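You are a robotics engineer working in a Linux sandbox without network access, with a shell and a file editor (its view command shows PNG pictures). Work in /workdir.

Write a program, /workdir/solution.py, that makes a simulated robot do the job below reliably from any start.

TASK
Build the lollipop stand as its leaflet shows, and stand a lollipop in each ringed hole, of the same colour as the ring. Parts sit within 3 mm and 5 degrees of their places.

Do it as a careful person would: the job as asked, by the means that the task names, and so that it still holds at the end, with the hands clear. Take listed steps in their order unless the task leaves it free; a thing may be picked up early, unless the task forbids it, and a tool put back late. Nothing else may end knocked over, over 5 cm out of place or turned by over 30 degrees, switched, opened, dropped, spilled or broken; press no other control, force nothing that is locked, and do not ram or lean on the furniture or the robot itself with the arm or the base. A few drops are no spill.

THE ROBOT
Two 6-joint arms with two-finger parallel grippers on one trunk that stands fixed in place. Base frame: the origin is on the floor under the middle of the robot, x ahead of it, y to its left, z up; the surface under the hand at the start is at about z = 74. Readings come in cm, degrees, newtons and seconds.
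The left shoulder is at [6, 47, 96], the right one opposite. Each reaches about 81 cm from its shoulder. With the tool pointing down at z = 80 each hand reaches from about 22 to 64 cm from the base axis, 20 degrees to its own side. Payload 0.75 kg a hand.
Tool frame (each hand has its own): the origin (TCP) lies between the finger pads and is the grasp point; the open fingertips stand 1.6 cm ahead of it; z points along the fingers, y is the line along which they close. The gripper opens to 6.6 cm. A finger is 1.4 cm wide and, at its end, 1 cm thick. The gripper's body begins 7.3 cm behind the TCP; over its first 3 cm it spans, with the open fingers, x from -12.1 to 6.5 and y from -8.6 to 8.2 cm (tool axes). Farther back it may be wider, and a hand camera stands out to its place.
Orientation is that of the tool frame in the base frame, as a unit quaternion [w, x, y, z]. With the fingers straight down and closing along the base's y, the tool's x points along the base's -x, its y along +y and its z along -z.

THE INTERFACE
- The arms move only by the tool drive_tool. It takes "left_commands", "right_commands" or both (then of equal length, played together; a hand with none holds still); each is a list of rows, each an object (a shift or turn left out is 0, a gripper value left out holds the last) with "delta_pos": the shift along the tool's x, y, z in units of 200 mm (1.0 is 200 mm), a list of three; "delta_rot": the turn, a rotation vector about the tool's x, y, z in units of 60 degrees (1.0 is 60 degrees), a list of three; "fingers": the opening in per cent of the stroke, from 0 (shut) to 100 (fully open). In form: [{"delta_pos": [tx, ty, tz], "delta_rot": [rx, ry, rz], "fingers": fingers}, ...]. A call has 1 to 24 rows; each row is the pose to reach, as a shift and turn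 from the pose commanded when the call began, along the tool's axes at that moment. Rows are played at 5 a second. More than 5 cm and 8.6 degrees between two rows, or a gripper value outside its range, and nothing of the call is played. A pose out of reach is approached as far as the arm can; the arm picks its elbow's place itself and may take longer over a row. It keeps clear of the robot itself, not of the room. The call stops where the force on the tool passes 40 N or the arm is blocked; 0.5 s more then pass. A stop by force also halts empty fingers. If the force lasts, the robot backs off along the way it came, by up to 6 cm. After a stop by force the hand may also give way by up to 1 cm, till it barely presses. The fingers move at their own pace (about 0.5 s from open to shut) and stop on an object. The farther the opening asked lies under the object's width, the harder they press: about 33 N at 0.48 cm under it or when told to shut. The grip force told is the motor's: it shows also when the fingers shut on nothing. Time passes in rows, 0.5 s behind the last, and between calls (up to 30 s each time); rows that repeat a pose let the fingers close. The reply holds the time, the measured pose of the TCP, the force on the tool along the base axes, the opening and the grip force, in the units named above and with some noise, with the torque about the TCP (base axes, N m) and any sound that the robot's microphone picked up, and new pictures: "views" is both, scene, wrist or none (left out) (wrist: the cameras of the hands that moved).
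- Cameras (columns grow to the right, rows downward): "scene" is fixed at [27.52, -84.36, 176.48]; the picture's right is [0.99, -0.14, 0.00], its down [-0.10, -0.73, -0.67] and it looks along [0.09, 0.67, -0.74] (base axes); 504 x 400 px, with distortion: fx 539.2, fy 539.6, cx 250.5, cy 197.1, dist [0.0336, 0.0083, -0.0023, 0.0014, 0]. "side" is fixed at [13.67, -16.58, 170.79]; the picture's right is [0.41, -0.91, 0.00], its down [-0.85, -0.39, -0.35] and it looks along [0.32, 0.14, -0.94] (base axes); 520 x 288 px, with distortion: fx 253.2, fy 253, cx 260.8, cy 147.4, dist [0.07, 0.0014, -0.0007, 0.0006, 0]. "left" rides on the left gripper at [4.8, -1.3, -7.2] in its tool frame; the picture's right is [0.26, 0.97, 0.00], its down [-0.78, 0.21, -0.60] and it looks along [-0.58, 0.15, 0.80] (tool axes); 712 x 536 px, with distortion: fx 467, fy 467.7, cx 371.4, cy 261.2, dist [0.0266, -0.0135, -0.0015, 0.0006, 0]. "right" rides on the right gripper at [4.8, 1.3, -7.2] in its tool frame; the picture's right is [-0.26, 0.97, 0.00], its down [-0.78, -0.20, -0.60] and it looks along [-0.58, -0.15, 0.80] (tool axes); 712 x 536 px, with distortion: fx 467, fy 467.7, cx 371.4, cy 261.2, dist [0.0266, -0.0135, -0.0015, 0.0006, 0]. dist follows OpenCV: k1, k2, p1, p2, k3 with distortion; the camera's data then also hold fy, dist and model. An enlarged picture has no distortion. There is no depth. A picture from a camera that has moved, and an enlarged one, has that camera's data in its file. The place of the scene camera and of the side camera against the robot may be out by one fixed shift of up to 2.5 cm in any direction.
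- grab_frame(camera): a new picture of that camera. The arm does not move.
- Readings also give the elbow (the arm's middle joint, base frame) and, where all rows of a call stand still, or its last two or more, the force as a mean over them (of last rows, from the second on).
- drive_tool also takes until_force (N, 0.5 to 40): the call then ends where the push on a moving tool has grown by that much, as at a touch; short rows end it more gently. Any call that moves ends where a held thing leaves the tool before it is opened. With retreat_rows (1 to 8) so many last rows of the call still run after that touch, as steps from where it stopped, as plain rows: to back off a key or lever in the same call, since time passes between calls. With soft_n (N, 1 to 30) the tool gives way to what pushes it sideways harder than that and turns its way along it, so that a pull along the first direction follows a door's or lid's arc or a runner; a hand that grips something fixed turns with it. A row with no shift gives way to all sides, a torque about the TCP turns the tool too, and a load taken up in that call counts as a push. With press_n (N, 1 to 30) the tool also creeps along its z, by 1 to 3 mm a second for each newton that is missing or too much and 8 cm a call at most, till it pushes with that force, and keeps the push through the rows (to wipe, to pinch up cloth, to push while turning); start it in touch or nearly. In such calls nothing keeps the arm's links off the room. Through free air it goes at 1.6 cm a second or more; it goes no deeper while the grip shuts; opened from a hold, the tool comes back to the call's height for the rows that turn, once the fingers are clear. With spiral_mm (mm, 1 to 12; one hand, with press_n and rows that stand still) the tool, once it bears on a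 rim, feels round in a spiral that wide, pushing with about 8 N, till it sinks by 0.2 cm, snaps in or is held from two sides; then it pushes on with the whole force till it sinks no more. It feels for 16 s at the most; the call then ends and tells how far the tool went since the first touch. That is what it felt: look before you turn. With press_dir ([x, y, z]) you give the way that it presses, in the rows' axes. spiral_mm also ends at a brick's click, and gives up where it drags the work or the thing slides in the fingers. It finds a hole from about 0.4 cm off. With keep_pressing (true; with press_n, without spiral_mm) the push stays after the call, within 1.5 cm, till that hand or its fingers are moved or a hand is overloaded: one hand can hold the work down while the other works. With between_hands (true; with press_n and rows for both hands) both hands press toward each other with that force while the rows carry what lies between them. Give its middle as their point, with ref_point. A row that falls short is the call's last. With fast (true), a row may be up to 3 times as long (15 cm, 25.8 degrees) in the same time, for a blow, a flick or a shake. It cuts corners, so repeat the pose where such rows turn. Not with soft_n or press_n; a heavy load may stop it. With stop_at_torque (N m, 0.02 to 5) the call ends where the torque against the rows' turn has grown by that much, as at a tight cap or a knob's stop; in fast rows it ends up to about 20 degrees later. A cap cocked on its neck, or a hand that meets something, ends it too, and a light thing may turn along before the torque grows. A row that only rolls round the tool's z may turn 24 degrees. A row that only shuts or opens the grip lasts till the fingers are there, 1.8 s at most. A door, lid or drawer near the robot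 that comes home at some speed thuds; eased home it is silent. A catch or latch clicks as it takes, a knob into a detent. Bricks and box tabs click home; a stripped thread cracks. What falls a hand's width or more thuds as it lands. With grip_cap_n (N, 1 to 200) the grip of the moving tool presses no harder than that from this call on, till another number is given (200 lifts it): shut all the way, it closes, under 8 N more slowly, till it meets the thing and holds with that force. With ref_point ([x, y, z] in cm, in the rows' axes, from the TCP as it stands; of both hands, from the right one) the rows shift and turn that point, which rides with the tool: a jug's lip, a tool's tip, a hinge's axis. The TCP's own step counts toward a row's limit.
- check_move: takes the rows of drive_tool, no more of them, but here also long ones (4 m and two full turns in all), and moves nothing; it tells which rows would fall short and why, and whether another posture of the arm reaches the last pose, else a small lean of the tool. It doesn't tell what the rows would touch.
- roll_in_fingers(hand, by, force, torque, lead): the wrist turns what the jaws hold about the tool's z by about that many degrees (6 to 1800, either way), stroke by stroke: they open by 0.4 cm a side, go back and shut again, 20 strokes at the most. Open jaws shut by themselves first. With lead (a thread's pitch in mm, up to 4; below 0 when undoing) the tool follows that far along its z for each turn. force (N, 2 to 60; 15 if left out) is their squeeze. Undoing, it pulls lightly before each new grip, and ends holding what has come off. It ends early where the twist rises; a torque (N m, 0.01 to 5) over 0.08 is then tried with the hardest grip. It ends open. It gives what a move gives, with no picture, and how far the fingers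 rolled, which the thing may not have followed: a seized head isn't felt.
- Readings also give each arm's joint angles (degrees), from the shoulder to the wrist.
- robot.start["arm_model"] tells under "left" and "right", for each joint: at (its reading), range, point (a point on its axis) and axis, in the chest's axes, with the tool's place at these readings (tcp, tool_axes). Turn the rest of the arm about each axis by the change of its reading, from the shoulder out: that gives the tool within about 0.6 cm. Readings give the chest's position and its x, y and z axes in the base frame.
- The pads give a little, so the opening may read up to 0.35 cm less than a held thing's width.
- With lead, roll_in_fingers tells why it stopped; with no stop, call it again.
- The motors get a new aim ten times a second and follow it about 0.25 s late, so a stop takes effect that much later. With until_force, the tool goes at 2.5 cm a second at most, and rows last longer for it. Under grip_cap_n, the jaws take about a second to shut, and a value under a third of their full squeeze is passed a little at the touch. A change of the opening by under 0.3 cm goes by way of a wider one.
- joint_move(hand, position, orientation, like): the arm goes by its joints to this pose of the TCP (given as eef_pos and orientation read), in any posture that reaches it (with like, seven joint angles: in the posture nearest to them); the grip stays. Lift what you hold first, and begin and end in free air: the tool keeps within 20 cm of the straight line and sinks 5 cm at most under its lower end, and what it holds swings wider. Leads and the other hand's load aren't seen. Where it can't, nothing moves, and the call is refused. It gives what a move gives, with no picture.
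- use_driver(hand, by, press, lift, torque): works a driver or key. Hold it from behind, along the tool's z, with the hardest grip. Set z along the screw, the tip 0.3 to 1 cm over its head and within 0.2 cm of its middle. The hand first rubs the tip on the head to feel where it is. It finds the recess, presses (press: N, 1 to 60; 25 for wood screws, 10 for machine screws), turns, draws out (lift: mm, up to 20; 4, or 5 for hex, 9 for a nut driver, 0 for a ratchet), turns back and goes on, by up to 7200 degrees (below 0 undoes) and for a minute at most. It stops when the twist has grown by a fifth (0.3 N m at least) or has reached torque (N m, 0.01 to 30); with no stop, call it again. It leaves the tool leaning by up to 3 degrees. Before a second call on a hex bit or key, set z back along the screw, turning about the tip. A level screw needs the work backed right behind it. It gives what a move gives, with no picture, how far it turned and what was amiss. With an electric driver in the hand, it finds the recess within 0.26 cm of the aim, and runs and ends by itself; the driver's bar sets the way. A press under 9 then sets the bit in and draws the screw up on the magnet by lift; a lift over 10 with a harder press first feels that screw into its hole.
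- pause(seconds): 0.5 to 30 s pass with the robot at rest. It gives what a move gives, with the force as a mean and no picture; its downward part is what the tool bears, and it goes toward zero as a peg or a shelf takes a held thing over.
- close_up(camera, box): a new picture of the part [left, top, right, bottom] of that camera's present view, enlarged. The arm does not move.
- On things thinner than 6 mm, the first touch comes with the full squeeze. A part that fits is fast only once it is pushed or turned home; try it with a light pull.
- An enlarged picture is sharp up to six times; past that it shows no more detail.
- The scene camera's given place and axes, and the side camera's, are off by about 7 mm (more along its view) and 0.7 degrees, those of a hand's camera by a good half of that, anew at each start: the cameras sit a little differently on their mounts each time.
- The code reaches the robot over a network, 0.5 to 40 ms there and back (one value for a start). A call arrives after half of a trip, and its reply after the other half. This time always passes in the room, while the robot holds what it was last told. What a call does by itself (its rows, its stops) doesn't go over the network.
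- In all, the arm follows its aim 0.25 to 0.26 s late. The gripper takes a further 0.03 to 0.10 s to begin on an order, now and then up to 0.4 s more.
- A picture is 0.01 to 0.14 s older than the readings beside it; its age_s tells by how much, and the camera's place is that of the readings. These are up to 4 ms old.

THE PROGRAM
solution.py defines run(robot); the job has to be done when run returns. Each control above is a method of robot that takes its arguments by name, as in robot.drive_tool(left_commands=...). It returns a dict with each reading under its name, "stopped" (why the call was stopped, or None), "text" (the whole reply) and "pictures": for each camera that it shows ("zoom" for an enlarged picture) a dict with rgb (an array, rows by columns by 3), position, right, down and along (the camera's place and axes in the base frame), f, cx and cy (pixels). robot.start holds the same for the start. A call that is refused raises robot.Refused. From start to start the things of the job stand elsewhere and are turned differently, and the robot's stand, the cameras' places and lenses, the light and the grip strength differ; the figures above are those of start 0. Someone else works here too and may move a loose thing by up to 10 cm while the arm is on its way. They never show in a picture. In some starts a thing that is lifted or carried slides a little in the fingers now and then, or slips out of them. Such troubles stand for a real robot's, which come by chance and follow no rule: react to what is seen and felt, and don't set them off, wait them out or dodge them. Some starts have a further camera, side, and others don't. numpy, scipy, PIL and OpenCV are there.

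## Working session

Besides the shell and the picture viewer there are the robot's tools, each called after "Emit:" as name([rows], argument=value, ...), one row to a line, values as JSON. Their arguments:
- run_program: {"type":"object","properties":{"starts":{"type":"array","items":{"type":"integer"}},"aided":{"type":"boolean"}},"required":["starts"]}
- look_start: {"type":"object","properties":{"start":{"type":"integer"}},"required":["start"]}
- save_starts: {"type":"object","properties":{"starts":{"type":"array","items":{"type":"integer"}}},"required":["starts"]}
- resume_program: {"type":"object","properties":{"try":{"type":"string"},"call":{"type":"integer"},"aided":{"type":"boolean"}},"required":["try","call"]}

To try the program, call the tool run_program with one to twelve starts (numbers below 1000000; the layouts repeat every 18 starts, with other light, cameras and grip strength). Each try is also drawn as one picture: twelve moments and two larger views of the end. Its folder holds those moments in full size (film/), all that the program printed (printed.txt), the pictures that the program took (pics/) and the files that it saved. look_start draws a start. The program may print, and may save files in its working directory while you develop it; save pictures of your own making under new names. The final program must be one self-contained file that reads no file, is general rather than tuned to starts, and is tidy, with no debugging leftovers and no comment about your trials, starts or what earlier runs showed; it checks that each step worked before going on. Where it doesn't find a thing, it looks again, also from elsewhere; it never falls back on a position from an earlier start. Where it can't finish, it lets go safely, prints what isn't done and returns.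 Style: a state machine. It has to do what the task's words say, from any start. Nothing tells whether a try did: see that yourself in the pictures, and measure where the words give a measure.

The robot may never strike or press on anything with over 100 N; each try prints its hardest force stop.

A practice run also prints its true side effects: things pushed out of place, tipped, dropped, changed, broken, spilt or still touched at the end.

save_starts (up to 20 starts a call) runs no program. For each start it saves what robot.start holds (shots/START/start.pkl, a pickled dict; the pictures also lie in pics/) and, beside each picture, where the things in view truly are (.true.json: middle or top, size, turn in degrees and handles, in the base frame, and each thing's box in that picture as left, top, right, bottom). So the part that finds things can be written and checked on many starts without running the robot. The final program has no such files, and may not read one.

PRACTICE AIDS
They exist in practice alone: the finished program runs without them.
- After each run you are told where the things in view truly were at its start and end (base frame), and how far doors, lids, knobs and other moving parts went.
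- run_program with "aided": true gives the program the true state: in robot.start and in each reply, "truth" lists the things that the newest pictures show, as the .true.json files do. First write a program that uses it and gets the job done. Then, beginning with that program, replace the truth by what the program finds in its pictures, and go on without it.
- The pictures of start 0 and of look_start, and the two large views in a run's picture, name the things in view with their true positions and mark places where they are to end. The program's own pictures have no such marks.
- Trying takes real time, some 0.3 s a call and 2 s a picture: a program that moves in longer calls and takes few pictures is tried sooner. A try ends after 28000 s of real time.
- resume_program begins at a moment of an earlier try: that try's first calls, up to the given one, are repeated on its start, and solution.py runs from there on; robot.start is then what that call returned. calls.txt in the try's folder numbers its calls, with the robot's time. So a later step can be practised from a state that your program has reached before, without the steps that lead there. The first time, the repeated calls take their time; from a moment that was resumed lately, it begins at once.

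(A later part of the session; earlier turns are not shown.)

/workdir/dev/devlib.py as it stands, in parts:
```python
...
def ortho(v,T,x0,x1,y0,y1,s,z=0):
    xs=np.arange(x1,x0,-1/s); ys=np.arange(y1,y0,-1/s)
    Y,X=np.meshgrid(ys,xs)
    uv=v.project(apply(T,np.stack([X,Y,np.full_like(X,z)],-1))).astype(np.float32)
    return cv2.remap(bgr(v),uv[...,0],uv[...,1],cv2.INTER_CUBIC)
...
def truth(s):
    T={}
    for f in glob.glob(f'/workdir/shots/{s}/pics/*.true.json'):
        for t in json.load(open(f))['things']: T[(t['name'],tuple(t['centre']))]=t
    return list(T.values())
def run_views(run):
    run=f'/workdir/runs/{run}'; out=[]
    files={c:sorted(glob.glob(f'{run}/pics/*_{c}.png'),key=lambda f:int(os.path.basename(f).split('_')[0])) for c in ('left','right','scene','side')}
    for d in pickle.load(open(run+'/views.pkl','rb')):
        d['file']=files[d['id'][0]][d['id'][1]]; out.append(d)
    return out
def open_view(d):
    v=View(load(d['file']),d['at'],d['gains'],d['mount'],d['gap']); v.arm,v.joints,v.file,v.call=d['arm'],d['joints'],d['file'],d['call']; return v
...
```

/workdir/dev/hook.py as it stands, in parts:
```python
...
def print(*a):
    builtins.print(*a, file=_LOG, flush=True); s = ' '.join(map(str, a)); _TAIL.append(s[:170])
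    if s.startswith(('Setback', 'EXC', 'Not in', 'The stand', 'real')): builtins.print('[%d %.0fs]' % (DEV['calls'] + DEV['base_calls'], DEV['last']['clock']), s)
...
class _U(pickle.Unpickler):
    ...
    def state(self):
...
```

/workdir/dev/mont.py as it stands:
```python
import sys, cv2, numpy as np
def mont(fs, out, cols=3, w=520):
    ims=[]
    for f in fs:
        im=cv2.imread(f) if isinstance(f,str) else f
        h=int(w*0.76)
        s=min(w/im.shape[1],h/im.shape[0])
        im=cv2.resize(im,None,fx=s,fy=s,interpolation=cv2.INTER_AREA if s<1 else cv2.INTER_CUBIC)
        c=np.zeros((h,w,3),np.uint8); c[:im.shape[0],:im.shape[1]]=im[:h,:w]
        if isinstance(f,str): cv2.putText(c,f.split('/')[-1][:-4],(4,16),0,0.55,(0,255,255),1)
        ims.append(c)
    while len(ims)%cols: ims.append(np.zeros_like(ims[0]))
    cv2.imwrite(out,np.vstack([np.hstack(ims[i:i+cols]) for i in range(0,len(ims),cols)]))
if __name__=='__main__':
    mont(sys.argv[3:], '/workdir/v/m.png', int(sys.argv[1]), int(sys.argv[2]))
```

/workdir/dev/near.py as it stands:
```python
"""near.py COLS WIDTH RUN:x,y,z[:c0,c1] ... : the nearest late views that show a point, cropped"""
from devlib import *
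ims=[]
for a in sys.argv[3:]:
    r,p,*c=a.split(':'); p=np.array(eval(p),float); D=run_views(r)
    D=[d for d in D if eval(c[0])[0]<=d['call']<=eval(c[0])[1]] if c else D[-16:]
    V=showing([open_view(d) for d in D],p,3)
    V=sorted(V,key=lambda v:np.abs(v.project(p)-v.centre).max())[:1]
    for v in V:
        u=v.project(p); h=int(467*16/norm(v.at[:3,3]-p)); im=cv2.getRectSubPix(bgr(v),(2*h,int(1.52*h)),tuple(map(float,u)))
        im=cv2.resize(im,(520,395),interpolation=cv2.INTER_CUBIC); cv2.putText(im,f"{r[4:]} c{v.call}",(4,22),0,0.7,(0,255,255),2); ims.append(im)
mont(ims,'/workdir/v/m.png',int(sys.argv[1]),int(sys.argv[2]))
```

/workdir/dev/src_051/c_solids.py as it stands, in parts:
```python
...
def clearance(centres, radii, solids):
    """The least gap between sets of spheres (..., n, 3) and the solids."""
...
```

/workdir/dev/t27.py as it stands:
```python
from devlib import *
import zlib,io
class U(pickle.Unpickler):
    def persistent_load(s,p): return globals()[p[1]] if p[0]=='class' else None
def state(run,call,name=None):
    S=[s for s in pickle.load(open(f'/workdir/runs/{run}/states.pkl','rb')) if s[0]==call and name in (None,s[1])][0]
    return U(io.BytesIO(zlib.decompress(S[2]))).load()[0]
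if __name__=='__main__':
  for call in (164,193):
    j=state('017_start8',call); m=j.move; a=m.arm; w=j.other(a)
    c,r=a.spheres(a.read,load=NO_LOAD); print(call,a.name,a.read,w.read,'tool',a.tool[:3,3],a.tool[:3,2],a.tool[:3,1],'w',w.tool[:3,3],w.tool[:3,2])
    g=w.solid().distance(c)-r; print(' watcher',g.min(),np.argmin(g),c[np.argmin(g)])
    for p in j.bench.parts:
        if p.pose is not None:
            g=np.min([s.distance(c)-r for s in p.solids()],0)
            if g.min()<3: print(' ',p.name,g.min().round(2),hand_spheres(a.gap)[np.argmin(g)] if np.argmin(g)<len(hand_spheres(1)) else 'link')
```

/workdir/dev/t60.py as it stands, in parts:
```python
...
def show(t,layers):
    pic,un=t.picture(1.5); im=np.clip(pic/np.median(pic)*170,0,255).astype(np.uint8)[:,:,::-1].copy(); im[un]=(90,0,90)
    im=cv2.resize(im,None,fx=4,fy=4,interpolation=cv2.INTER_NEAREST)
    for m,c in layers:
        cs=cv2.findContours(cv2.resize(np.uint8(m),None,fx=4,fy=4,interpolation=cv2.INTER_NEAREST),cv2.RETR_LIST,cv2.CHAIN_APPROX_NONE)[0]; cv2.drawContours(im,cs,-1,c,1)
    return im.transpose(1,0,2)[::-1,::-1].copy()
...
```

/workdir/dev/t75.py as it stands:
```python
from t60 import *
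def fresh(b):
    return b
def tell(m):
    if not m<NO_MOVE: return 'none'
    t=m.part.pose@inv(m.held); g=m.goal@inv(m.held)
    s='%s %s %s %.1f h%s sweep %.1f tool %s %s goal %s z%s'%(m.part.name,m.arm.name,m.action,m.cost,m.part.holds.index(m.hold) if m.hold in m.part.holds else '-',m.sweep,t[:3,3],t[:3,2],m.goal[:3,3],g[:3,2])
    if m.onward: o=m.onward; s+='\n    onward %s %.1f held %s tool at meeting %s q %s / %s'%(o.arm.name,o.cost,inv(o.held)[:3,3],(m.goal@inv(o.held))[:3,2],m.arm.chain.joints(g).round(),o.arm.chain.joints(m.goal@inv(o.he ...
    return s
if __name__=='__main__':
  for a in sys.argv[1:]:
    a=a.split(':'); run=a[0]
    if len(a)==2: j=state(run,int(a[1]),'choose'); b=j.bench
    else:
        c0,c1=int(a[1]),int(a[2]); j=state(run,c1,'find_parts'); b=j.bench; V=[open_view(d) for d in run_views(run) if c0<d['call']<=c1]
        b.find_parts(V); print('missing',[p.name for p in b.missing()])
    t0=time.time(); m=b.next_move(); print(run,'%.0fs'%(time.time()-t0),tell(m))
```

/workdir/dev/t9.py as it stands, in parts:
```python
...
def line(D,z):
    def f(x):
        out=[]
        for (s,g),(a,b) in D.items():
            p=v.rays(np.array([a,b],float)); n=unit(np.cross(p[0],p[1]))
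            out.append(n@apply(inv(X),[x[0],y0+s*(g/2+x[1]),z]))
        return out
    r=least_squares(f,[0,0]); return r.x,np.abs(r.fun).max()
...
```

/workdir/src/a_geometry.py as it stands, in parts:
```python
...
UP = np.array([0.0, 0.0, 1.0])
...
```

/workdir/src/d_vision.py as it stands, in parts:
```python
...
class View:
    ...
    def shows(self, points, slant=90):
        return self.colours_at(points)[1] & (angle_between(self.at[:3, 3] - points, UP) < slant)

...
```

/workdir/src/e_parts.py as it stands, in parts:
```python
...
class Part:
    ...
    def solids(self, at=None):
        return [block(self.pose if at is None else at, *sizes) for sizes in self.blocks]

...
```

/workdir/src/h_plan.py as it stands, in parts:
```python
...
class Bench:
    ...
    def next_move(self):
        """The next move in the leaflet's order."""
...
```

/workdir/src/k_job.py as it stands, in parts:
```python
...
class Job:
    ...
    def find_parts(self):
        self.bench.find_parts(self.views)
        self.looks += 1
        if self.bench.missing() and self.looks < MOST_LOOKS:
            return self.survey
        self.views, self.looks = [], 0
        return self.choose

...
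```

Emit:
run_program(starts=[190,191,192,193,194,195,196,197,136,137])

```text
start 190: the program ran to its end; ended at 885 s after 363 calls; force stops 0; side effects: none; picture: runs/054_start190/film.png
truly, at the start (base frame, cm): stand post middle [51.8, -26.5, 79.5], turned -83.0 degrees; stand post middle [52.7, -33.4, 79.5], turned -83.0 degrees; stand shelf middle [38.6, -15.1, 74.9], turned 87.0 degrees; lollipop sign middle [61.4, -28.8, 80.7], turned -83.0 degrees; purple lollipop middle [65.0, 23.6, 74.9], turned -130.0 degrees; blue lollipop middle [36.9, 23.6, 74.9], turned -27.0 degrees; pink lollipop middle [42.5, 9.5, 74.9], turned -72.0 degrees; red lollipop middle [50.4, 29.2, 74.9], turned 158.0 degrees; yellow lollipop middle [62.9, -14.5, 74.9], turned -120.0 degrees; green lollipop middle [41.6, 4.8, 74.9], turned -13.0 degrees; orange lollipop middle [62.1, 29.9, 74.9], turned -96.0 degrees; brown lollipop middle [48.4, 14.7, 78.8], turned -129.0 degrees; green toffee middle [42.3, -69.0, 75.2], turned 99.0 degrees; purple toffee middle [41.5, -62.7, 75.2], turned 168.0 degrees; lollipop holder middle [51.8, 18.0, 75.0], turned -90.0 degrees; green toffee middle [43.5, -58.1, 75.2], turned -106.0 degrees
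truly, at the end (base frame, cm): stand post middle [55.3, -12.1, 80.1], turned -128.0 degrees; stand post middle [55.3, 5.1, 80.1], turned -32.0 degrees; stand shelf middle [55.3, -3.5, 84.5], turned -90.0 degrees; lollipop sign middle [57.0, -3.6, 90.1], turned -90.0 degrees; purple lollipop middle [54.2, 1.7, 88.4], turned 85.0 degrees; blue lollipop middle [54.8, -3.6, 88.4], turned 74.0 degrees; pink lollipop middle [54.8, -8.4, 88.4], turned 71.0 degrees; red lollipop middle [48.0, 4.1, 79.2], turned 42.0 degrees; yellow lollipop middle [48.3, -0.9, 79.2], turned 67.0 degrees; green lollipop middle [48.0, -6.1, 79.2], turned 89.0 degrees; orange lollipop middle [48.0, -10.8, 79.2], turned 42.0 degrees; green toffee middle [42.1, -53.1, 75.2], turned 77.0 degrees; purple toffee middle [42.0, -48.0, 75.2], turned 172.0 degrees; green toffee middle [43.5, -58.1, 75.2], turned -106.0 degrees; folded orange t-shirt middle [52.0, 44.5, 77.1], turned -89.0 degrees; green toffee middle [43.5, -42.5, 75.2], turned -89.0 degrees
[102 270s] Setback: the shelf is not where it was.
[363 885s] The stand is built and filled.
filled 11
[363 885s] real 954 s, cpu 69 s

start 191: the program ran to its end; ended at 950 s after 389 calls; force stops 0; side effects: none; picture: runs/054_start191/film.png
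truly, at the start (base frame, cm): stand post middle [47.8, -25.3, 79.5], turned -92.0 degrees; stand post middle [47.6, -32.3, 79.5], turned -92.0 degrees; stand shelf middle [35.4, -14.2, 74.9], turned -92.0 degrees; lollipop sign middle [57.0, -29.0, 80.7], turned -92.0 degrees; purple lollipop middle [45.2, 28.1, 74.9], turned -78.0 degrees; blue lollipop middle [68.9, 21.0, 74.9], turned 73.0 degrees; pink lollipop middle [33.2, 9.0, 74.9], turned -178.0 degrees; red lollipop middle [58.2, -12.2, 74.9], turned -47.0 degrees; yellow lollipop middle [36.5, 21.3, 74.9], turned 72.0 degrees; green lollipop middle [31.7, 23.5, 74.9], turned -110.0 degrees; orange lollipop middle [58.0, -5.2, 74.9], turned 103.0 degrees; brown lollipop middle [43.4, 9.7, 78.8], turned -129.0 degrees; stand base middle [46.8, -8.5, 75.3], turned -90.0 degrees; parts holder middle [52.2, -28.9, 75.0], turned -92.0 degrees; lollipop holder middle [46.8, 13.0, 75.0], turned -90.0 degrees; green toffee middle [38.5, -47.5, 75.2], turned -89.0 degrees
truly, at the end (base frame, cm): stand post middle [50.3, 0.1, 80.1], turned -19.0 degrees; stand post middle [50.3, -17.1, 80.1], turned -142.0 degrees; stand shelf middle [50.3, -8.5, 84.5], turned -90.0 degrees; lollipop sign middle [51.6, -8.6, 90.1], turned -90.0 degrees; purple lollipop middle [49.7, -3.7, 88.4], turned -26.0 degrees; blue lollipop middle [49.4, -8.9, 88.4], turned 92.0 degrees; pink lollipop middle [49.6, -13.8, 88.4], turned 67.0 degrees; red lollipop middle [43.2, -1.0, 79.2], turned 92.0 degrees; yellow lollipop middle [43.2, -5.9, 79.2], turned 62.0 degrees; green lollipop middle [42.9, -11.2, 79.2], turned 119.0 degrees; orange lollipop middle [43.3, -15.9, 79.2], turned 112.0 degrees; purple toffee middle [37.0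, -53.0, 75.2], turned 172.0 degrees; green toffee middle [38.5, -47.5, 75.2], turned -89.0 degrees; green toffee middle [37.1, -58.1, 75.2], turned 77.0 degrees; green toffee middle [44.5, -53.7, 75.2], turned -96.0 degrees; purple toffee middle [46.4, -49.0, 75.2], turned -11.0 degrees
[229 575s] Setback: the tip of the purple lollipop is not to be seen.
[281 686s] Setback: the green lollipop is not where it was.
[389 950s] The stand is built and filled.
filled 11
[389 950s] real 1112 s, cpu 86 s

start 192: the program ran to its end; ended at 719 s after 310 calls; force stops 0; side effects: none; picture: runs/054_start192/film.png
truly, at the start (base frame, cm): stand post middle [41.1, -16.9, 79.5], turned -123.0 degrees; stand post middle [37.3, -22.8, 79.5], turned -123.0 degrees; stand shelf middle [31.6, 0.0, 74.9], turned -94.0 degrees; lollipop sign middle [47.0, -24.8, 80.7], turned -123.0 degrees; purple lollipop middle [31.5, 21.5, 74.9], turned -142.0 degrees; blue lollipop middle [57.0, 33.0, 74.9], turned -50.0 degrees; pink lollipop middle [34.6, 31.4, 74.9], turned -77.0 degrees; red lollipop middle [42.4, 33.1, 74.9], turned 72.0 degrees; yellow lollipop middle [69.1, 29.3, 74.9], turned 118.0 degrees; green lollipop middle [57.7, -1.5, 74.9], turned -142.0 degrees; orange lollipop middle [31.0, 15.4, 74.9], turned -138.0 degrees; brown lollipop middle [43.4, 19.7, 78.8], turned -129.0 degrees; folded orange t-shirt middle [47.0, 49.5, 77.1], turned -89.0 degrees; stand base middle [46.8, 1.5, 75.3], turned -90.0 degrees; lollipop holder middle [46.8, 23.0, 75.0], turned -90.0 degrees; folded orange t-shirt middle [47.3, 49.9, 75.0], turned -91.0 degrees
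truly, at the end (base frame, cm): stand post middle [50.3, 10.1, 80.1], turned -77.0 degrees; stand post middle [50.3, -7.1, 80.1], turned 58.0 degrees; stand shelf middle [50.3, 1.4, 84.5], turned -90.0 degrees; lollipop sign middle [52.0, 1.5, 90.1], turned -90.0 degrees; purple lollipop middle [49.8, 6.5, 88.4], turned 111.0 degrees; blue lollipop middle [49.2, 1.7, 88.4], turned 91.0 degrees; pink lollipop middle [49.2, -3.8, 88.4], turned 101.0 degrees; red lollipop middle [42.9, 9.0, 79.2], turned 92.0 degrees; yellow lollipop middle [42.9, 4.0, 79.2], turned 63.0 degrees; green lollipop middle [43.3, -1.0, 79.2], turned 68.0 degrees; orange lollipop middle [43.0, -5.9, 79.2], turned 59.0 degrees; folded orange t-shirt middle [46.3, 49.3, 77.1], turned -89.0 degrees; green toffee middle [38.5, -53.1, 75.2], turned -106.0 degrees; green toffee middle [37.1, -48.1, 75.2], turned 77.0 degrees; purple toffee middle [36.5, -57.7, 75.2], turned 168.0 degrees; purple toffee middle [37.0, -43.0, 75.2], turned 172.0 degrees
[310 719s] The stand is built and filled.
filled 11
[310 719s] real 865 s, cpu 58 s

start 193: the program ran to its end; ended at 832 s after 344 calls; force stops 0; side effects: none; picture: runs/054_start193/film.png
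truly, at the start (base frame, cm): stand post middle [33.6, -30.5, 79.5], turned -70.0 degrees; stand post middle [36.0, -37.1, 79.5], turned -70.0 degrees; stand shelf middle [35.3, -4.7, 74.9], turned -94.0 degrees; lollipop sign middle [43.5, -30.7, 80.7], turned -70.0 degrees; purple lollipop middle [60.1, 7.2, 75.3], turned -59.0 degrees; blue lollipop middle [36.5, 23.0, 74.9], turned 81.0 degrees; pink lollipop middle [30.9, 13.3, 74.9], turned -12.0 degrees; red lollipop middle [46.6, 24.4, 74.9], turned -19.0 degrees; yellow lollipop middle [64.4, 17.5, 74.9], turned 104.0 degrees; green lollipop middle [63.5, 26.7, 74.9], turned 164.0 degrees; orange lollipop middle [30.6, 24.2, 74.9], turned 40.0 degrees; brown lollipop middle [43.4, 9.7, 78.8], turned -129.0 degrees; lollipop holder middle [46.8, 13.0, 75.0], turned -90.0 degrees; stand base middle [46.8, -8.5, 75.3], turned -90.0 degrees; folded orange t-shirt middle [47.0, 39.5, 77.1], turned -89.0 degrees; parts holder middle [39.0, -32.3, 75.0], turned -70.0 degrees
truly, at the end (base frame, cm): stand post middle [50.3, -17.1, 80.1], turned 59.0 degrees; stand post middle [50.3, 0.1, 80.1], turned 45.0 degrees; stand shelf middle [50.3, -8.5, 84.5], turned -90.0 degrees; lollipop sign middle [51.6, -8.5, 90.1], turned -90.0 degrees; purple lollipop middle [49.8, -3.4, 88.4], turned 44.0 degrees; blue lollipop middle [49.3, -8.2, 88.4], turned 92.0 degrees; pink lollipop middle [49.8, -13.7, 88.4], turned 112.0 degrees; red lollipop middle [43.0, -0.9, 79.2], turned 81.0 degrees; yellow lollipop middle [43.2, -6.1, 79.2], turned 82.0 degrees; green lollipop middle [43.1, -11.0, 79.2], turned 83.0 degrees; orange lollipop middle [43.2, -16.0, 79.2], turned 68.0 degrees; purple toffee middle [37.0,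 -53.0, 75.2], turned 172.0 degrees; green toffee middle [38.5, -47.5, 75.2], turned -89.0 degrees; green toffee middle [37.1, -58.1, 75.2], turned 77.0 degrees; folded orange t-shirt middle [47.0, 39.6, 77.1], turned -89.0 degrees; purple toffee middle [44.9, -58.9, 75.2], turned 134.0 degrees
[344 832s] The stand is built and filled.
filled 11
[344 832s] real 936 s, cpu 61 s

start 194: the program ran to its end; ended at 843 s after 342 calls; force stops 0; side effects: none; picture: runs/054_start194/film.png
truly, at the start (base frame, cm): stand post middle [40.3, -27.0, 79.5], turned -109.0 degrees; stand post middle [37.9, -33.6, 79.5], turned -109.0 degrees; stand shelf middle [30.3, -9.5, 74.9], turned -90.0 degrees; lollipop sign middle [47.8, -33.3, 80.7], turned -109.0 degrees; purple lollipop middle [46.8, 20.4, 74.9], turned 113.0 degrees; blue lollipop middle [37.1, -3.1, 74.9], turned -24.0 degrees; pink lollipop middle [58.6, 0.1, 74.9], turned -175.0 degrees; red lollipop middle [71.6, 18.6, 74.9], turned -158.0 degrees; yellow lollipop middle [42.9, 24.1, 74.9], turned -92.0 degrees; green lollipop middle [30.7, 9.8, 74.9], turned 178.0 degrees; orange lollipop middle [58.4, -4.6, 74.9], turned 71.0 degrees; brown lollipop middle [43.4, 9.7, 78.8], turned -129.0 degrees; stand base middle [46.8, -8.5, 75.3], turned -90.0 degrees; parts holder middle [43.4, -31.7, 75.0], turned -109.0 degrees; lollipop holder middle [46.8, 13.0, 75.0], turned -90.0 degrees
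truly, at the end (base frame, cm): stand post middle [50.3, 0.1, 80.1], turned -46.0 degrees; stand post middle [50.3, -17.1, 80.1], turned 152.0 degrees; stand shelf middle [50.3, -8.4, 84.5], turned -90.0 degrees; lollipop sign middle [51.6, -8.3, 90.1], turned -90.0 degrees; purple lollipop middle [49.2, -3.7, 88.4], turned 128.0 degrees; blue lollipop middle [49.2, -8.5, 88.4], turned 90.0 degrees; pink lollipop middle [49.8, -13.2, 88.4], turned 67.0 degrees; red lollipop middle [42.9, -1.0, 79.2], turned 77.0 degrees; yellow lollipop middle [43.3, -6.1, 79.2], turned 41.0 degrees; green lollipop middle [43.4, -11.0, 79.2], turned 48.0 degrees; orange lollipop middle [42.9, -16.1, 79.2], turned 92.0 degrees; purple toffee middle [37.0, -53.0, 75.2], turned 172.0 degrees; green toffee middle [38.5, -47.5, 75.2], turned -89.0 degrees; green toffee middle [37.1, -58.1, 75.2], turned 77.0 degrees; green toffee middle [44.5, -53.7, 75.2], turned -96.0 degrees; purple toffee middle [46.4, -49.0, 75.2], turned -11.0 degrees
[342 843s] The stand is built and filled.
filled 11
[342 843s] real 916 s, cpu 67 s

start 195: the program ran to its end; ended at 609 s after 228 calls; force stops 0; side effects: none; picture: runs/054_start195/film.png
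truly, at the start (base frame, cm): stand post middle [43.8, -29.1, 79.5], turned -82.0 degrees; stand post middle [44.8, -36.1, 79.5], turned -82.0 degrees; stand shelf middle [34.1, -18.8, 74.9], turned 77.0 degrees; lollipop sign middle [53.5, -31.3, 80.7], turned -82.0 degrees; purple lollipop middle [52.9, 22.9, 74.9], turned 115.0 degrees; blue lollipop middle [33.2, 0.9, 74.9], turned -27.0 degrees; pink lollipop middle [34.8, 22.6, 74.9], turned -105.0 degrees; red lollipop middle [41.3, 23.3, 74.9], turned 76.0 degrees; yellow lollipop middle [58.3, -12.0, 74.9], turned 144.0 degrees; green lollipop middle [65.3, 17.8, 74.9], turned 142.0 degrees; orange lollipop middle [30.7, 20.6, 74.9], turned -93.0 degrees; brown lollipop middle [43.4, 9.7, 78.8], turned -129.0 degrees; stand base middle [46.8, -8.5, 75.3], turned -90.0 degrees; lollipop holder middle [46.8, 13.0, 75.0], turned -90.0 degrees; parts holder middle [48.8, -32.0, 75.0], turned -82.0 degrees; folded orange t-shirt middle [47.0, 39.5, 77.1], turned -89.0 degrees
truly, at the end (base frame, cm): stand post middle [50.3, 0.1, 80.1], turned 28.0 degrees; stand post middle [44.9, -42.6, 75.0], turned 81.0 degrees; stand shelf middle [34.1, -18.8, 74.9], turned 77.0 degrees; lollipop sign middle [53.4, -31.3, 80.7], turned -81.0 degrees; purple lollipop middle [52.9, 22.9, 74.9], turned 115.0 degrees; blue lollipop middle [33.2, 0.9, 74.9], turned -27.0 degrees; pink lollipop middle [34.8, 22.6, 74.9], turned -105.0 degrees; red lollipop middle [41.3, 23.3, 74.9], turned 76.0 degrees; yellow lollipop middle [34.3, -33.9, 74.9], turned 73.0 degrees; green lollipop middle [31.0, 7.9, 74.9], turned -13.0 degrees; orange lollipop middle [30.7, 20.6, 74.9], turned -93.0 degrees; purple toffee middle [37.0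, -53.0, 75.2], turned 172.0 degrees; green toffee middle [38.5, -47.5, 75.2], turned -89.0 degrees; green toffee middle [37.1, -58.1, 75.2], turned 77.0 degrees; green toffee middle [44.5, -53.7, 75.2], turned -96.0 degrees; brown lollipop middle [43.4, 9.7, 78.8], turned -129.0 degrees
[65 170s] Setback: the right arm stopped (stopped in row 8 (right hand): the held thing left the tool; the commanded pose is now the measured one).
[107 268s] Setback: no part that is next in turn can be reached.
[124 312s] Setback: no part that is next in turn can be reached.
[142 366s] Setback: no part that is next in turn can be reached.
[159 415s] Setback: no part that is next in turn can be reached.
[176 464s] Setback: no part that is next in turn can be reached.
[194 514s] Setback: no part that is next in turn can be reached.
[211 562s] Setback: no part that is next in turn can be reached.
[228 609s] Setback: no part that is next in turn can be reached.
filled 1
[228 609s] real 778 s, cpu 119 s

start 196: the program ran to its end; ended at 864 s after 350 calls; force stops 0; side effects: none; picture: runs/054_start196/film.png
truly, at the start (base frame, cm): stand post middle [42.8, -26.9, 79.5], turned -98.0 degrees; stand post middle [41.9, -33.9, 79.5], turned -98.0 degrees; stand shelf middle [32.8, -11.0, 74.9], turned -96.0 degrees; lollipop sign middle [51.5, -31.7, 80.7], turned -98.0 degrees; purple lollipop middle [59.2, -6.9, 75.0], turned -90.0 degrees; blue lollipop middle [31.3, 21.2, 74.9], turned -45.0 degrees; pink lollipop middle [45.3, 24.4, 74.9], turned -160.0 degrees; red lollipop middle [31.4, 7.2, 74.9], turned -33.0 degrees; yellow lollipop middle [52.6, 24.2, 74.9], turned -146.0 degrees; green lollipop middle [58.7, -16.2, 74.9], turned 162.0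 degrees; orange lollipop middle [66.0, 22.7, 74.9], turned -142.0 degrees; brown lollipop middle [43.4, 9.7, 78.8], turned -129.0 degrees; stand base middle [46.8, -8.5, 75.3], turned -90.0 degrees; lollipop holder middle [46.8, 13.0, 75.0], turned -90.0 degrees; parts holder middle [46.8, -31.0, 75.0], turned -98.0 degrees; folded orange t-shirt middle [47.0, 39.5, 77.1], turned -89.0 degrees
truly, at the end (base frame, cm): stand post middle [50.3, 0.1, 80.1], turned -29.0 degrees; stand post middle [50.3, -17.1, 80.1], turned 152.0 degrees; stand shelf middle [50.3, -8.4, 84.5], turned -90.0 degrees; lollipop sign middle [51.6, -8.5, 90.1], turned -90.0 degrees; purple lollipop middle [49.7, -3.2, 88.4], turned 74.0 degrees; blue lollipop middle [49.1, -8.5, 88.4], turned 51.0 degrees; pink lollipop middle [49.8, -13.3, 88.4], turned 73.0 degrees; red lollipop middle [43.2, -0.9, 79.2], turned 62.0 degrees; yellow lollipop middle [43.1, -6.0, 79.2], turned 71.0 degrees; green lollipop middle [42.9, -10.8, 79.2], turned 75.0 degrees; orange lollipop middle [43.2, -16.0, 79.2], turned 34.0 degrees; purple toffee middle [37.0, -53.0, 75.2], turned 172.0 degrees; green toffee middle [38.5, -47.5, 75.2], turned -89.0 degrees; green toffee middle [37.1, -58.1, 75.2], turned 77.0 degrees; green toffee middle [44.5, -53.7, 75.2], turned -96.0 degrees; folded orange t-shirt middle [47.0, 39.5, 77.1], turned -89.0 degrees
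[105 276s] Setback: the shelf is not where it was.
[132 348s] Setback: the right arm stopped (stopped in row 9 (right hand): the held thing left the tool; the commanded pose is now the measured one).
[350 864s] The stand is built and filled.
filled 11
[350 864s] real 1000 s, cpu 82 s

start 197: the program ran to its end; ended at 976 s after 405 calls; force stops 0; side effects: none; picture: runs/054_start197/film.png
truly, at the start (base frame, cm): stand post middle [45.3, -26.0, 79.5], turned -91.0 degrees; stand post middle [45.2, -33.0, 79.5], turned -91.0 degrees; stand shelf middle [32.3, -9.8, 74.9], turned -97.0 degrees; lollipop sign middle [54.5, -29.6, 80.7], turned -91.0 degrees; purple lollipop middle [68.1, 22.9, 74.9], turned 35.0 degrees; blue lollipop middle [43.1, 23.4, 74.9], turned -116.0 degrees; pink lollipop middle [57.0, -7.3, 74.9], turned 158.0 degrees; red lollipop middle [43.4, 24.9, 75.2], turned -160.0 degrees; yellow lollipop middle [34.1, 24.5, 74.9], turned -107.0 degrees; green lollipop middle [57.2, -13.0, 74.9], turned -39.0 degrees; orange lollipop middle [54.3, 8.4, 74.9], turned 165.0 degrees; brown lollipop middle [38.0, 8.8, 78.8], turned -129.0 degrees; stand base middle [46.8, -8.5, 75.3], turned -90.0 degrees; lollipop holder middle [41.4, 12.0, 75.0], turned -90.0 degrees; parts holder middle [49.8, -29.5, 75.0], turned -91.0 degrees; green toffee middle [38.5, -47.5, 75.2], turned -89.0 degrees
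truly, at the end (base frame, cm): stand post middle [50.3, 0.1, 80.1], turned -13.0 degrees; stand post middle [50.3, -17.1, 80.1], turned 99.0 degrees; stand shelf middle [50.3, -8.5, 84.5], turned -90.0 degrees; lollipop sign middle [51.9, -8.4, 90.1], turned -90.0 degrees; purple lollipop middle [49.4, -3.2, 88.4], turned 77.0 degrees; blue lollipop middle [49.2, -8.7, 88.4], turned 89.0 degrees; pink lollipop middle [49.6, -13.2, 88.4], turned 87.0 degrees; red lollipop middle [43.2, -1.1, 79.2], turned 142.0 degrees; yellow lollipop middle [43.2, -6.1, 79.2], turned 70.0 degrees; green lollipop middle [43.3, -10.8, 79.2], turned 77.0 degrees; orange lollipop middle [43.1, -16.2, 79.2], turned 147.0 degrees; purple toffee middle [37.0, -53.0, 75.2], turned 172.0 degrees; green toffee middle [38.5, -47.5, 75.2], turned -89.0 degrees; green toffee middle [37.1, -58.1, 75.2], turned 77.0 degrees; green toffee middle [44.5, -53.7, 75.2], turned -96.0 degrees; purple toffee middle [46.4, -49.0, 75.2], turned -11.0 degrees
[274 667s] Setback: the orange lollipop has turned in the fingers.
[345 821s] Setback: the fingers missed the red lollipop.
[405 976s] The stand is built and filled.
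filled 11
[405 976s] real 1067 s, cpu 72 s

start 136: the program ran to its end; ended at 779 s after 318 calls; force stops 0; side effects: none; picture: runs/054_start136/film.png
truly, at the start (base frame, cm): stand post middle [51.8, -26.5, 79.5], turned -83.0 degrees; stand post middle [52.7, -33.4, 79.5], turned -83.0 degrees; stand shelf middle [38.6, -15.1, 74.9], turned 87.0 degrees; lollipop sign middle [61.4, -28.8, 80.7], turned -83.0 degrees; purple lollipop middle [65.0, 23.6, 74.9], turned -130.0 degrees; blue lollipop middle [36.9, 23.6, 74.9], turned -27.0 degrees; pink lollipop middle [42.5, 9.5, 74.9], turned -72.0 degrees; red lollipop middle [50.4, 29.2, 74.9], turned 158.0 degrees; yellow lollipop middle [62.9, -14.5, 74.9], turned -120.0 degrees; green lollipop middle [41.6, 4.8, 74.9], turned -13.0 degrees; orange lollipop middle [62.1, 29.9, 74.9], turned -96.0 degrees; green toffee middle [42.3, -69.0, 75.2], turned 99.0 degrees; purple toffee middle [41.5, -62.7, 75.2], turned 168.0 degrees; green toffee middle [43.5, -58.1, 75.2], turned -106.0 degrees; purple toffee middle [50.3, -67.7, 75.2], turned -83.0 degrees; green toffee middle [50.6, -62.4, 75.2], turned -87.0 degrees
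truly, at the end (base frame, cm): stand post middle [55.3, 5.1, 80.1], turned -43.0 degrees; stand post middle [55.3, -12.1, 80.1], turned -123.0 degrees; stand shelf middle [55.3, -3.4, 84.5], turned -90.0 degrees; lollipop sign middle [56.8, -3.5, 90.1], turned -90.0 degrees; purple lollipop middle [54.2, 1.8, 88.4], turned 90.0 degrees; blue lollipop middle [54.2, -3.2, 88.4], turned 82.0 degrees; pink lollipop middle [54.1, -8.4, 88.4], turned 71.0 degrees; red lollipop middle [48.3, 4.1, 79.2], turned 71.0 degrees; yellow lollipop middle [48.3, -0.9, 79.2], turned 85.0 degrees; green lollipop middle [48.2, -5.8, 79.2], turned 92.0 degrees; orange lollipop middle [47.9, -10.8, 79.2], turned 58.0 degrees; green toffee middle [42.1, -53.1, 75.2], turned 77.0 degrees; purple toffee middle [42.0, -48.0, 75.2], turned 172.0 degrees; green toffee middle [43.5, -58.1, 75.2], turned -106.0 degrees; folded orange t-shirt middle [52.0, 44.5, 77.1], turned -89.0 degrees; green toffee middle [43.5, -42.5, 75.2], turned -89.0 degrees
[318 779s] The stand is built and filled.
filled 11
[318 779s] real 934 s, cpu 59 s

start 137: the program ran to its end; ended at 898 s after 359 calls; force stops 0; side effects: none; picture: runs/054_start137/film.png
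truly, at the start (base frame, cm): stand post middle [47.8, -25.2, 79.5], turned -92.0 degrees; stand post middle [47.6, -32.2, 79.5], turned -92.0 degrees; stand shelf middle [35.4, -14.2, 74.9], turned -92.0 degrees; lollipop sign middle [57.0, -29.0, 80.7], turned -92.0 degrees; purple lollipop middle [45.2, 28.1, 74.9], turned -78.0 degrees; blue lollipop middle [68.9, 21.0, 74.9], turned 73.0 degrees; pink lollipop middle [33.2, 9.1, 74.9], turned -178.0 degrees; red lollipop middle [58.2, -12.2, 74.9], turned -47.0 degrees; yellow lollipop middle [36.5, 21.3, 74.9], turned 72.0 degrees; green lollipop middle [31.7, 23.5, 74.9], turned -110.0 degrees; orange lollipop middle [58.0, -5.2, 74.9], turned 103.0 degrees; brown lollipop middle [43.4, 9.7, 78.8], turned -129.0 degrees; stand base middle [46.8, -8.5, 75.3], turned -90.0 degrees; lollipop holder middle [46.8, 13.0, 75.0], turned -90.0 degrees; folded orange t-shirt middle [47.0, 39.6, 77.1], turned -89.0 degrees; parts holder middle [52.2, -28.9, 75.0], turned -92.0 degrees
truly, at the end (base frame, cm): stand post middle [50.3, -17.1, 80.1], turned 76.0 degrees; stand post middle [50.3, 0.1, 80.1], turned -133.0 degrees; stand shelf middle [50.3, -8.5, 84.5], turned -90.0 degrees; lollipop sign middle [51.9, -8.6, 90.1], turned -90.0 degrees; purple lollipop middle [49.6, -3.6, 88.4], turned -16.0 degrees; blue lollipop middle [49.1, -8.6, 88.4], turned 90.0 degrees; pink lollipop middle [49.7, -13.8, 88.4], turned 56.0 degrees; red lollipop middle [43.2, -0.8, 79.2], turned 85.0 degrees; yellow lollipop middle [43.3, -5.9, 79.2], turned 61.0 degrees; green lollipop middle [42.9, -10.9, 79.2], turned 9.0 degrees; orange lollipop middle [42.8, -16.0, 79.2], turned 68.0 degrees; purple toffee middle [37.0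, -53.0, 75.2], turned 172.0 degrees; green toffee middle [38.5, -47.5, 75.2], turned -89.0 degrees; green toffee middle [37.1, -58.1, 75.2], turned 77.0 degrees; green toffee middle [44.5, -53.7, 75.2], turned -96.0 degrees; purple toffee middle [46.4, -49.0, 75.2], turned -11.0 degrees
[359 898s] The stand is built and filled.
filled 11
[359 898s] real 1021 s, cpu 79 s
```

```bash
cd /workdir; sed -n '/^\[5[0-9] /,/^\[124 /p' runs/054_start195/log.txt | grep -v "^     fit\|hover\|entry\|half\|push" | cut -c1-330 | head -50; cd dev; rm -f ../v/m.png; python3 near.py 2 600 054_start195:44.9,-42.6,75:66,90 054_start195:44.9,-42.6,75:108,124
```

```text
[50 136s] grasp 
     miss [ 0.04 -0.01  0.08] F [-4.5, -2.7, 1.7]
     gap 2.6
[54 143s] carry 
[55 148s] lay_down 
[56 150s] release 
[59 155s] choose 
[59 155s] approach ('post', 'right', 0.6, 'seat', 'h0')
[61 163s] grasp 
     miss [ 0.03 -0.07  0.07] F [-1.6, -0.3, 0.8]
     gap 1.83
[64 168s] carry 
Setback: the right arm stopped (stopped in row 8 (right hand): the held thing left the tool; the commanded pose is now the measured one).
[65 170s] recover 
[66 171s] survey 
[86 210s] find_parts 
    shelf [ 34.  -18.6  75.9]; sign [ 53.3 -31.   76.4]; post [ 45.  -42.3  75.3]; post [ 43.8 -28.9  79.6]; pink [31.6 23.5 75.4]; blue [31.7 -1.6 75.4]; purple [55.3 24.5 75.4]; orange [27.4 20.9 75.4]; green [30.   5.2 75.3]; yellow [ 37.2 -34.6  75.4]; red [43.9 22.8 75.4]; brown [43.1  9.9 81.9]
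[86 210s] choose 
[86 210s] approach ('post', 'right', 0.6, 'seat', 'h0')
[90 236s] grasp 
     miss [-0.02  0.09 -0.07] F [0.9, 0.9, 1.5]
     gap 1.87
[93 241s] carry 
[94 246s] line_up 
[98 258s] insert 
     home? post [ 0.08 -0.01  0.  ] 0.6156836245385761
[103 263s] release 
[106 268s] check 
     home? post [0.05 0.02 0.01] 0.4707094471505313
[107 268s] choose 
Setback: no part that is next in turn can be reached.
[107 268s] recover 
[107 268s] survey 
     home? post [ 0.01 -0.    0.09] 0.8387200745249834
[124 312s] find_parts 
```

View /workdir/v/m.png

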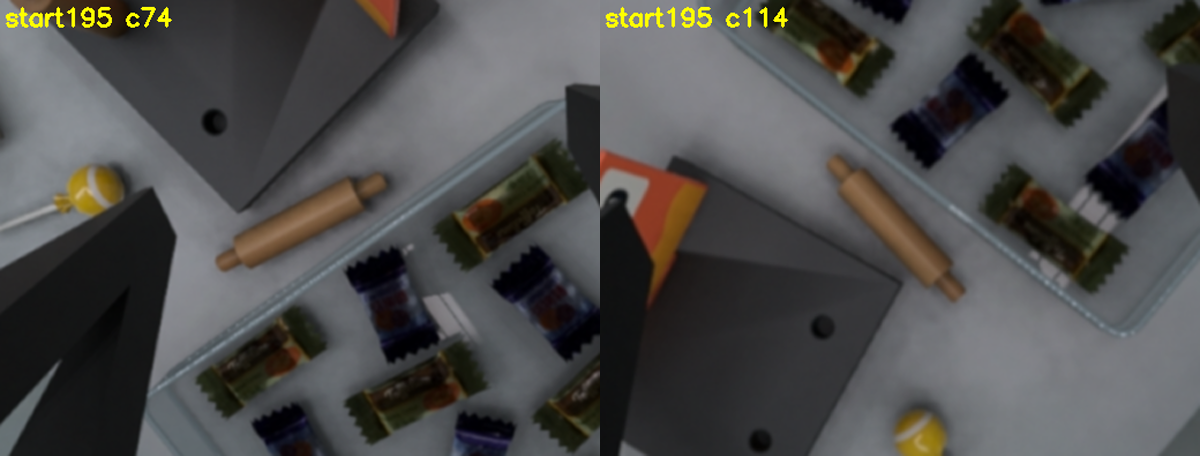

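```bash
cd /workdir/dev; cat t77.py; cat t60.py | head -30; python3 - <<'E'
from devlib import *
seen=set()
for s in range(18):
    try: T=truth(s)
    except Exception as e: continue
    for t in T:
        if 'tray' in t['name'] or 'dish' in t['name'] or 'box' in t['name'] or 'shirt' in t['name']: print(s,t['name'],t['centre'],t.get('size'),t.get('turn'))
E
```

```text
from t75 import *
ims=[]
for a in sys.argv[1:]:
    run,c0,c1=a.split(':'); c0,c1=int(c0),int(c1)
    j=state(run,c1,'find_parts'); b=j.bench; V=[open_view(d) for d in run_views(run) if c0<d['call']<=c1]
    t=TableMap(b.base.pose,V); print(len(V),[(h.frame[:3,3],heading(h.frame[:3,0])) for h in t.holders])
    ims.append(show(t,[(clearance(t.points[...,None,:]+UP,0,t.holders)<=0.01,(0,255,0))]))
mont(ims,'/workdir/v/m.png',1,900)
from t27 import *
def table_of(run):
    S=pickle.load(open(f'/workdir/runs/{run}/states.pkl','rb')); c=[s[0] for s in S if s[1]=='choose'][0]
    j=state(run,c,'choose'); V=[open_view(d) for d in run_views(run) if 0<d['call']<=c]
    return j,TableMap(j.base.pose,V),V
def show(t,layers):
    pic,un=t.picture(1.5); im=np.clip(pic/np.median(pic)*170,0,255).astype(np.uint8)[:,:,::-1].copy(); im[un]=(90,0,90)
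    im=cv2.resize(im,None,fx=4,fy=4,interpolation=cv2.INTER_NEAREST)
    for m,c in layers:
        cs=cv2.findContours(cv2.resize(np.uint8(m),None,fx=4,fy=4,interpolation=cv2.INTER_NEAREST),cv2.RETR_LIST,cv2.CHAIN_APPROX_NONE)[0]; cv2.drawContours(im,cs,-1,c,1)
    return im.transpose(1,0,2)[::-1,::-1].copy()
if __name__=='__main__':
    ims=[]
    for run in sys.argv[1:]:
        j,t,V=table_of(run); b=j.bench; b.clutter=[]; cl,marked=t.clutter(b.things())
        ims.append(show(t,[(marked.gaps<=0,(0,255,0)),(cl[-2].gaps<=0,(0,0,255)),(clearance(t.points[...,None,:],0,cl[2:-2])<=0.01,(255,255,0))])); cv2.putText(ims[-1],run,(4,16),0,0.55,(0,255,255),1)
    while len(ims)%2: ims.append(ims[0]*0)
    cv2.imwrite('/workdir/v/m.png',np.vstack([np.hstack(ims[i:i+2]) for i in range(0,len(ims),2)]))
0 folded orange t-shirt [47.0, 44.5, 77.1] [18.9, 22.9, 2.1] None
0 folded orange t-shirt [47.3, 44.9, 75.0] [18.9, 22.9, 2.1] None
2 folded orange t-shirt [47.0, 39.5, 77.1] [18.9, 22.9, 2.1] None
2 folded orange t-shirt [47.3, 39.9, 75.0] [18.9, 22.9, 2.1] None
3 folded orange t-shirt [42.0, 44.5, 77.1] [18.9, 22.9, 2.1] None
4 folded orange t-shirt [42.0, 44.5, 77.1] [18.9, 22.9, 2.1] None
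5 folded orange t-shirt [47.0, 49.5, 77.1] [18.9, 22.9, 2.1] None
5 folded orange t-shirt [47.3, 50.0, 75.0] [18.9, 22.9, 2.1] None
6 folded orange t-shirt [47.0, 49.5, 77.1] [18.9, 22.9, 2.1] None
6 folded orange t-shirt [47.3, 49.9, 75.0] [18.9, 22.9, 2.1] None
7 folded orange t-shirt [47.0, 49.5, 77.1] [18.9, 22.9, 2.1] None
9 folded orange t-shirt [42.0, 49.5, 77.1] [18.9, 22.9, 2.1] None
11 folded orange t-shirt [47.0, 39.5, 77.1] [18.9, 22.9, 2.1] None
11 folded orange t-shirt [47.3, 40.0, 75.0] [18.9, 22.9, 2.1] None
12 folded orange t-shirt [47.0, 49.5, 77.1] [18.9, 22.9, 2.1] None
13 folded orange t-shirt [47.0, 39.5, 77.1] [18.9, 22.9, 2.1] None
13 folded orange t-shirt [47.3, 40.0, 75.0] [18.9, 22.9, 2.1] None
15 folded orange t-shirt [47.0, 39.5, 77.1] [18.9, 22.9, 2.1] None
16 folded orange t-shirt [47.0, 39.5, 77.1] [18.9, 22.9, 2.1] None
16 folded orange t-shirt [47.3, 39.9, 75.0] [18.9, 22.9, 2.1] None
```

```bash
cd /workdir/dev; cat > t79.py <<'E'
from t75 import *
run,c0,c1=sys.argv[1].split(':'); c0,c1=int(c0),int(c1)
j=state(run,c1,'find_parts'); b=j.bench; V=[open_view(d) for d in run_views(run) if c0<d['call']<=c1]
b.find_parts(V); t=b.table; cl=b.clutter
P=t.points[...,None,:]
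im=show(t,[(clearance(P+UP,0,cl[:2])<=0.01,(0,255,0)),(cl[-2].gaps<=0,(0,0,255)),(clearance(P,0,cl[2:-2])<=0.01,(255,255,0)),(clearance(P+UP,0,[s for p in b.parts if p.pose is not None for s in p.solids()])<=0.01,(255,0,255))])
cv2.imwrite('/workdir/v/m.png',cv2.resize(im,None,fx=1.6,fy=1.6))
for s in cl[2:-2]: print(s.frame[:3,3],s.half)
t0=time.time(); m=b.next_move(); print(run,'%.0fs'%(time.time()-t0),tell(m))
E
rm -f ../v/m.png; python3 t79.py 054_start195:107:124
```

```text
[ 45.09 -53.06  77.  ] [13.75  8.75  3.  ]
054_start195 1s none
```

View /workdir/v/m.png

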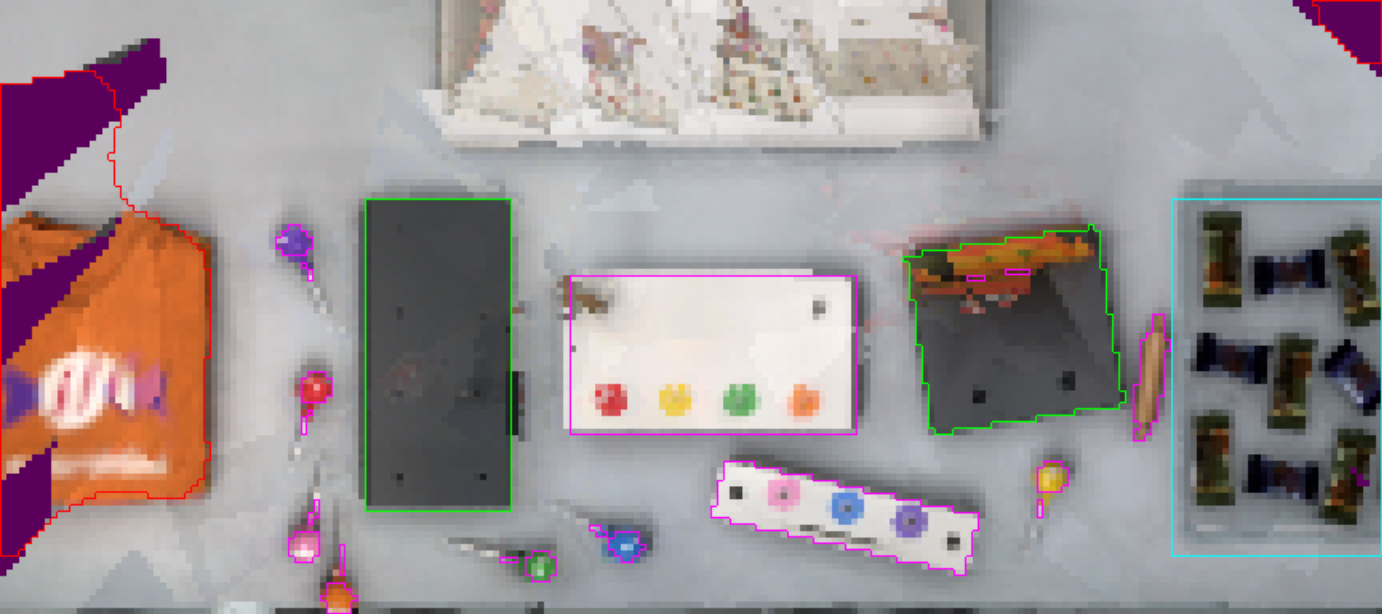

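```bash
cd /workdir/dev; cat > t80.py <<'E'
from t75 import *
run='054_start195'; V=[open_view(d) for d in run_views(run) if 66<d['call']<=228]
V=[v for v in V if v.shows(np.array([[34,-45,77.],[45,-45,77]])).all()]
print([(v.call,v.at[:3,3].round()) for v in V])
eyes=np.array([v.at[:3,3] for v in V]); pick=[np.argmax(eyes[:,1]),np.argmin(eyes[:,1])]
ims=[]
for i in pick:
    v=V[i]
    for z in (74.3,77,78,79):
        im=ortho(v,np.eye(4),28,48,-54,-38,22,z); 
        for y in range(-54,-37,2): cv2.line(im,(int((-38-y)*22),0),(int((-38-y)*22),12),(0,255,255),1); cv2.putText(im,str(y),(int((-38-y)*22)-12,24),0,0.4,(0,255,255),1)
        cv2.putText(im,'c%d z%.0f'%(v.call,z),(4,430),0,0.6,(0,255,255),2); ims.append(np.clip(im*1.5,0,255).astype(np.uint8))
cv2.imwrite('/workdir/v/m.png',np.vstack([np.hstack(ims[:4]),np.hstack(ims[4:])]))
E
rm -f ../v/m.png; python3 t80.py
```

```text
[(72, array([ 38., -24., 108.])), (73, array([ 40., -38., 113.])), (96, array([53., 24., 92.])), (113, array([ 33., -46., 120.])), (114, array([ 40., -44., 119.])), (115, array([ 52., -45., 114.])), (130, array([ 33., -46., 120.])), (131, array([ 40., -44., 119.])), (132, array([ 52., -45., 114.])), (148, array([ 33., -46., 120.])), (149, array([ 40., -44., 119.])), (150, array([ 52., -45., 114.])), (165, array([ 33., -46., 120.])), (166, array([ 46., -48., 120.])), (167, array([ 51., -44., 119.])), (182, array([ 33., -46., 120.])), (183, array([ 40., -44., 119.])), (184, array([ 52., -45., 114.])), (200, array([ 33., -46., 120.])), (201, array([ 40., -44., 119.])), (202, array([ 52., -45., 114.])), (217, array([ 33., -46., 120.])), (218, array([ 40., -44., 119.])), (219, array([ 52., -45., 114.]))]
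```

View /workdir/v/m.png

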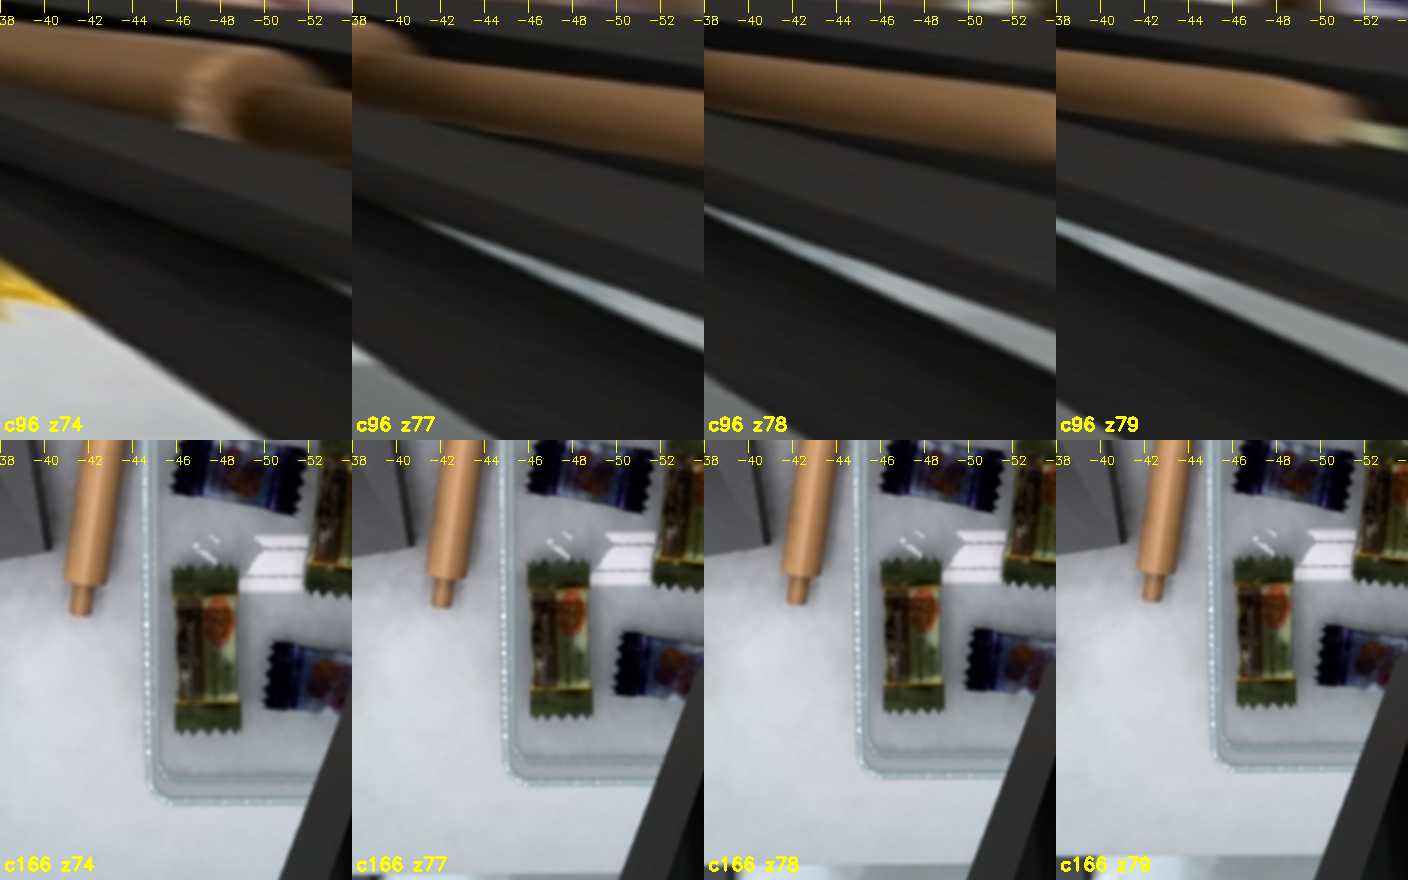

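```bash
cd /workdir/dev; sed -i 's/pick=\[np.argmax(eyes\[:,1\]),np.argmin(eyes\[:,1\])\]/pick=[0]/; s/np.vstack(\[np.hstack(ims\[:4\]),np.hstack(ims\[4:\])\])/np.hstack(ims)/; s/(74.3,77,78,79)/(77,78,79,80)/' t80.py; rm -f ../v/m.png; python3 t80.py >/dev/null
```

```text
(no output)
```

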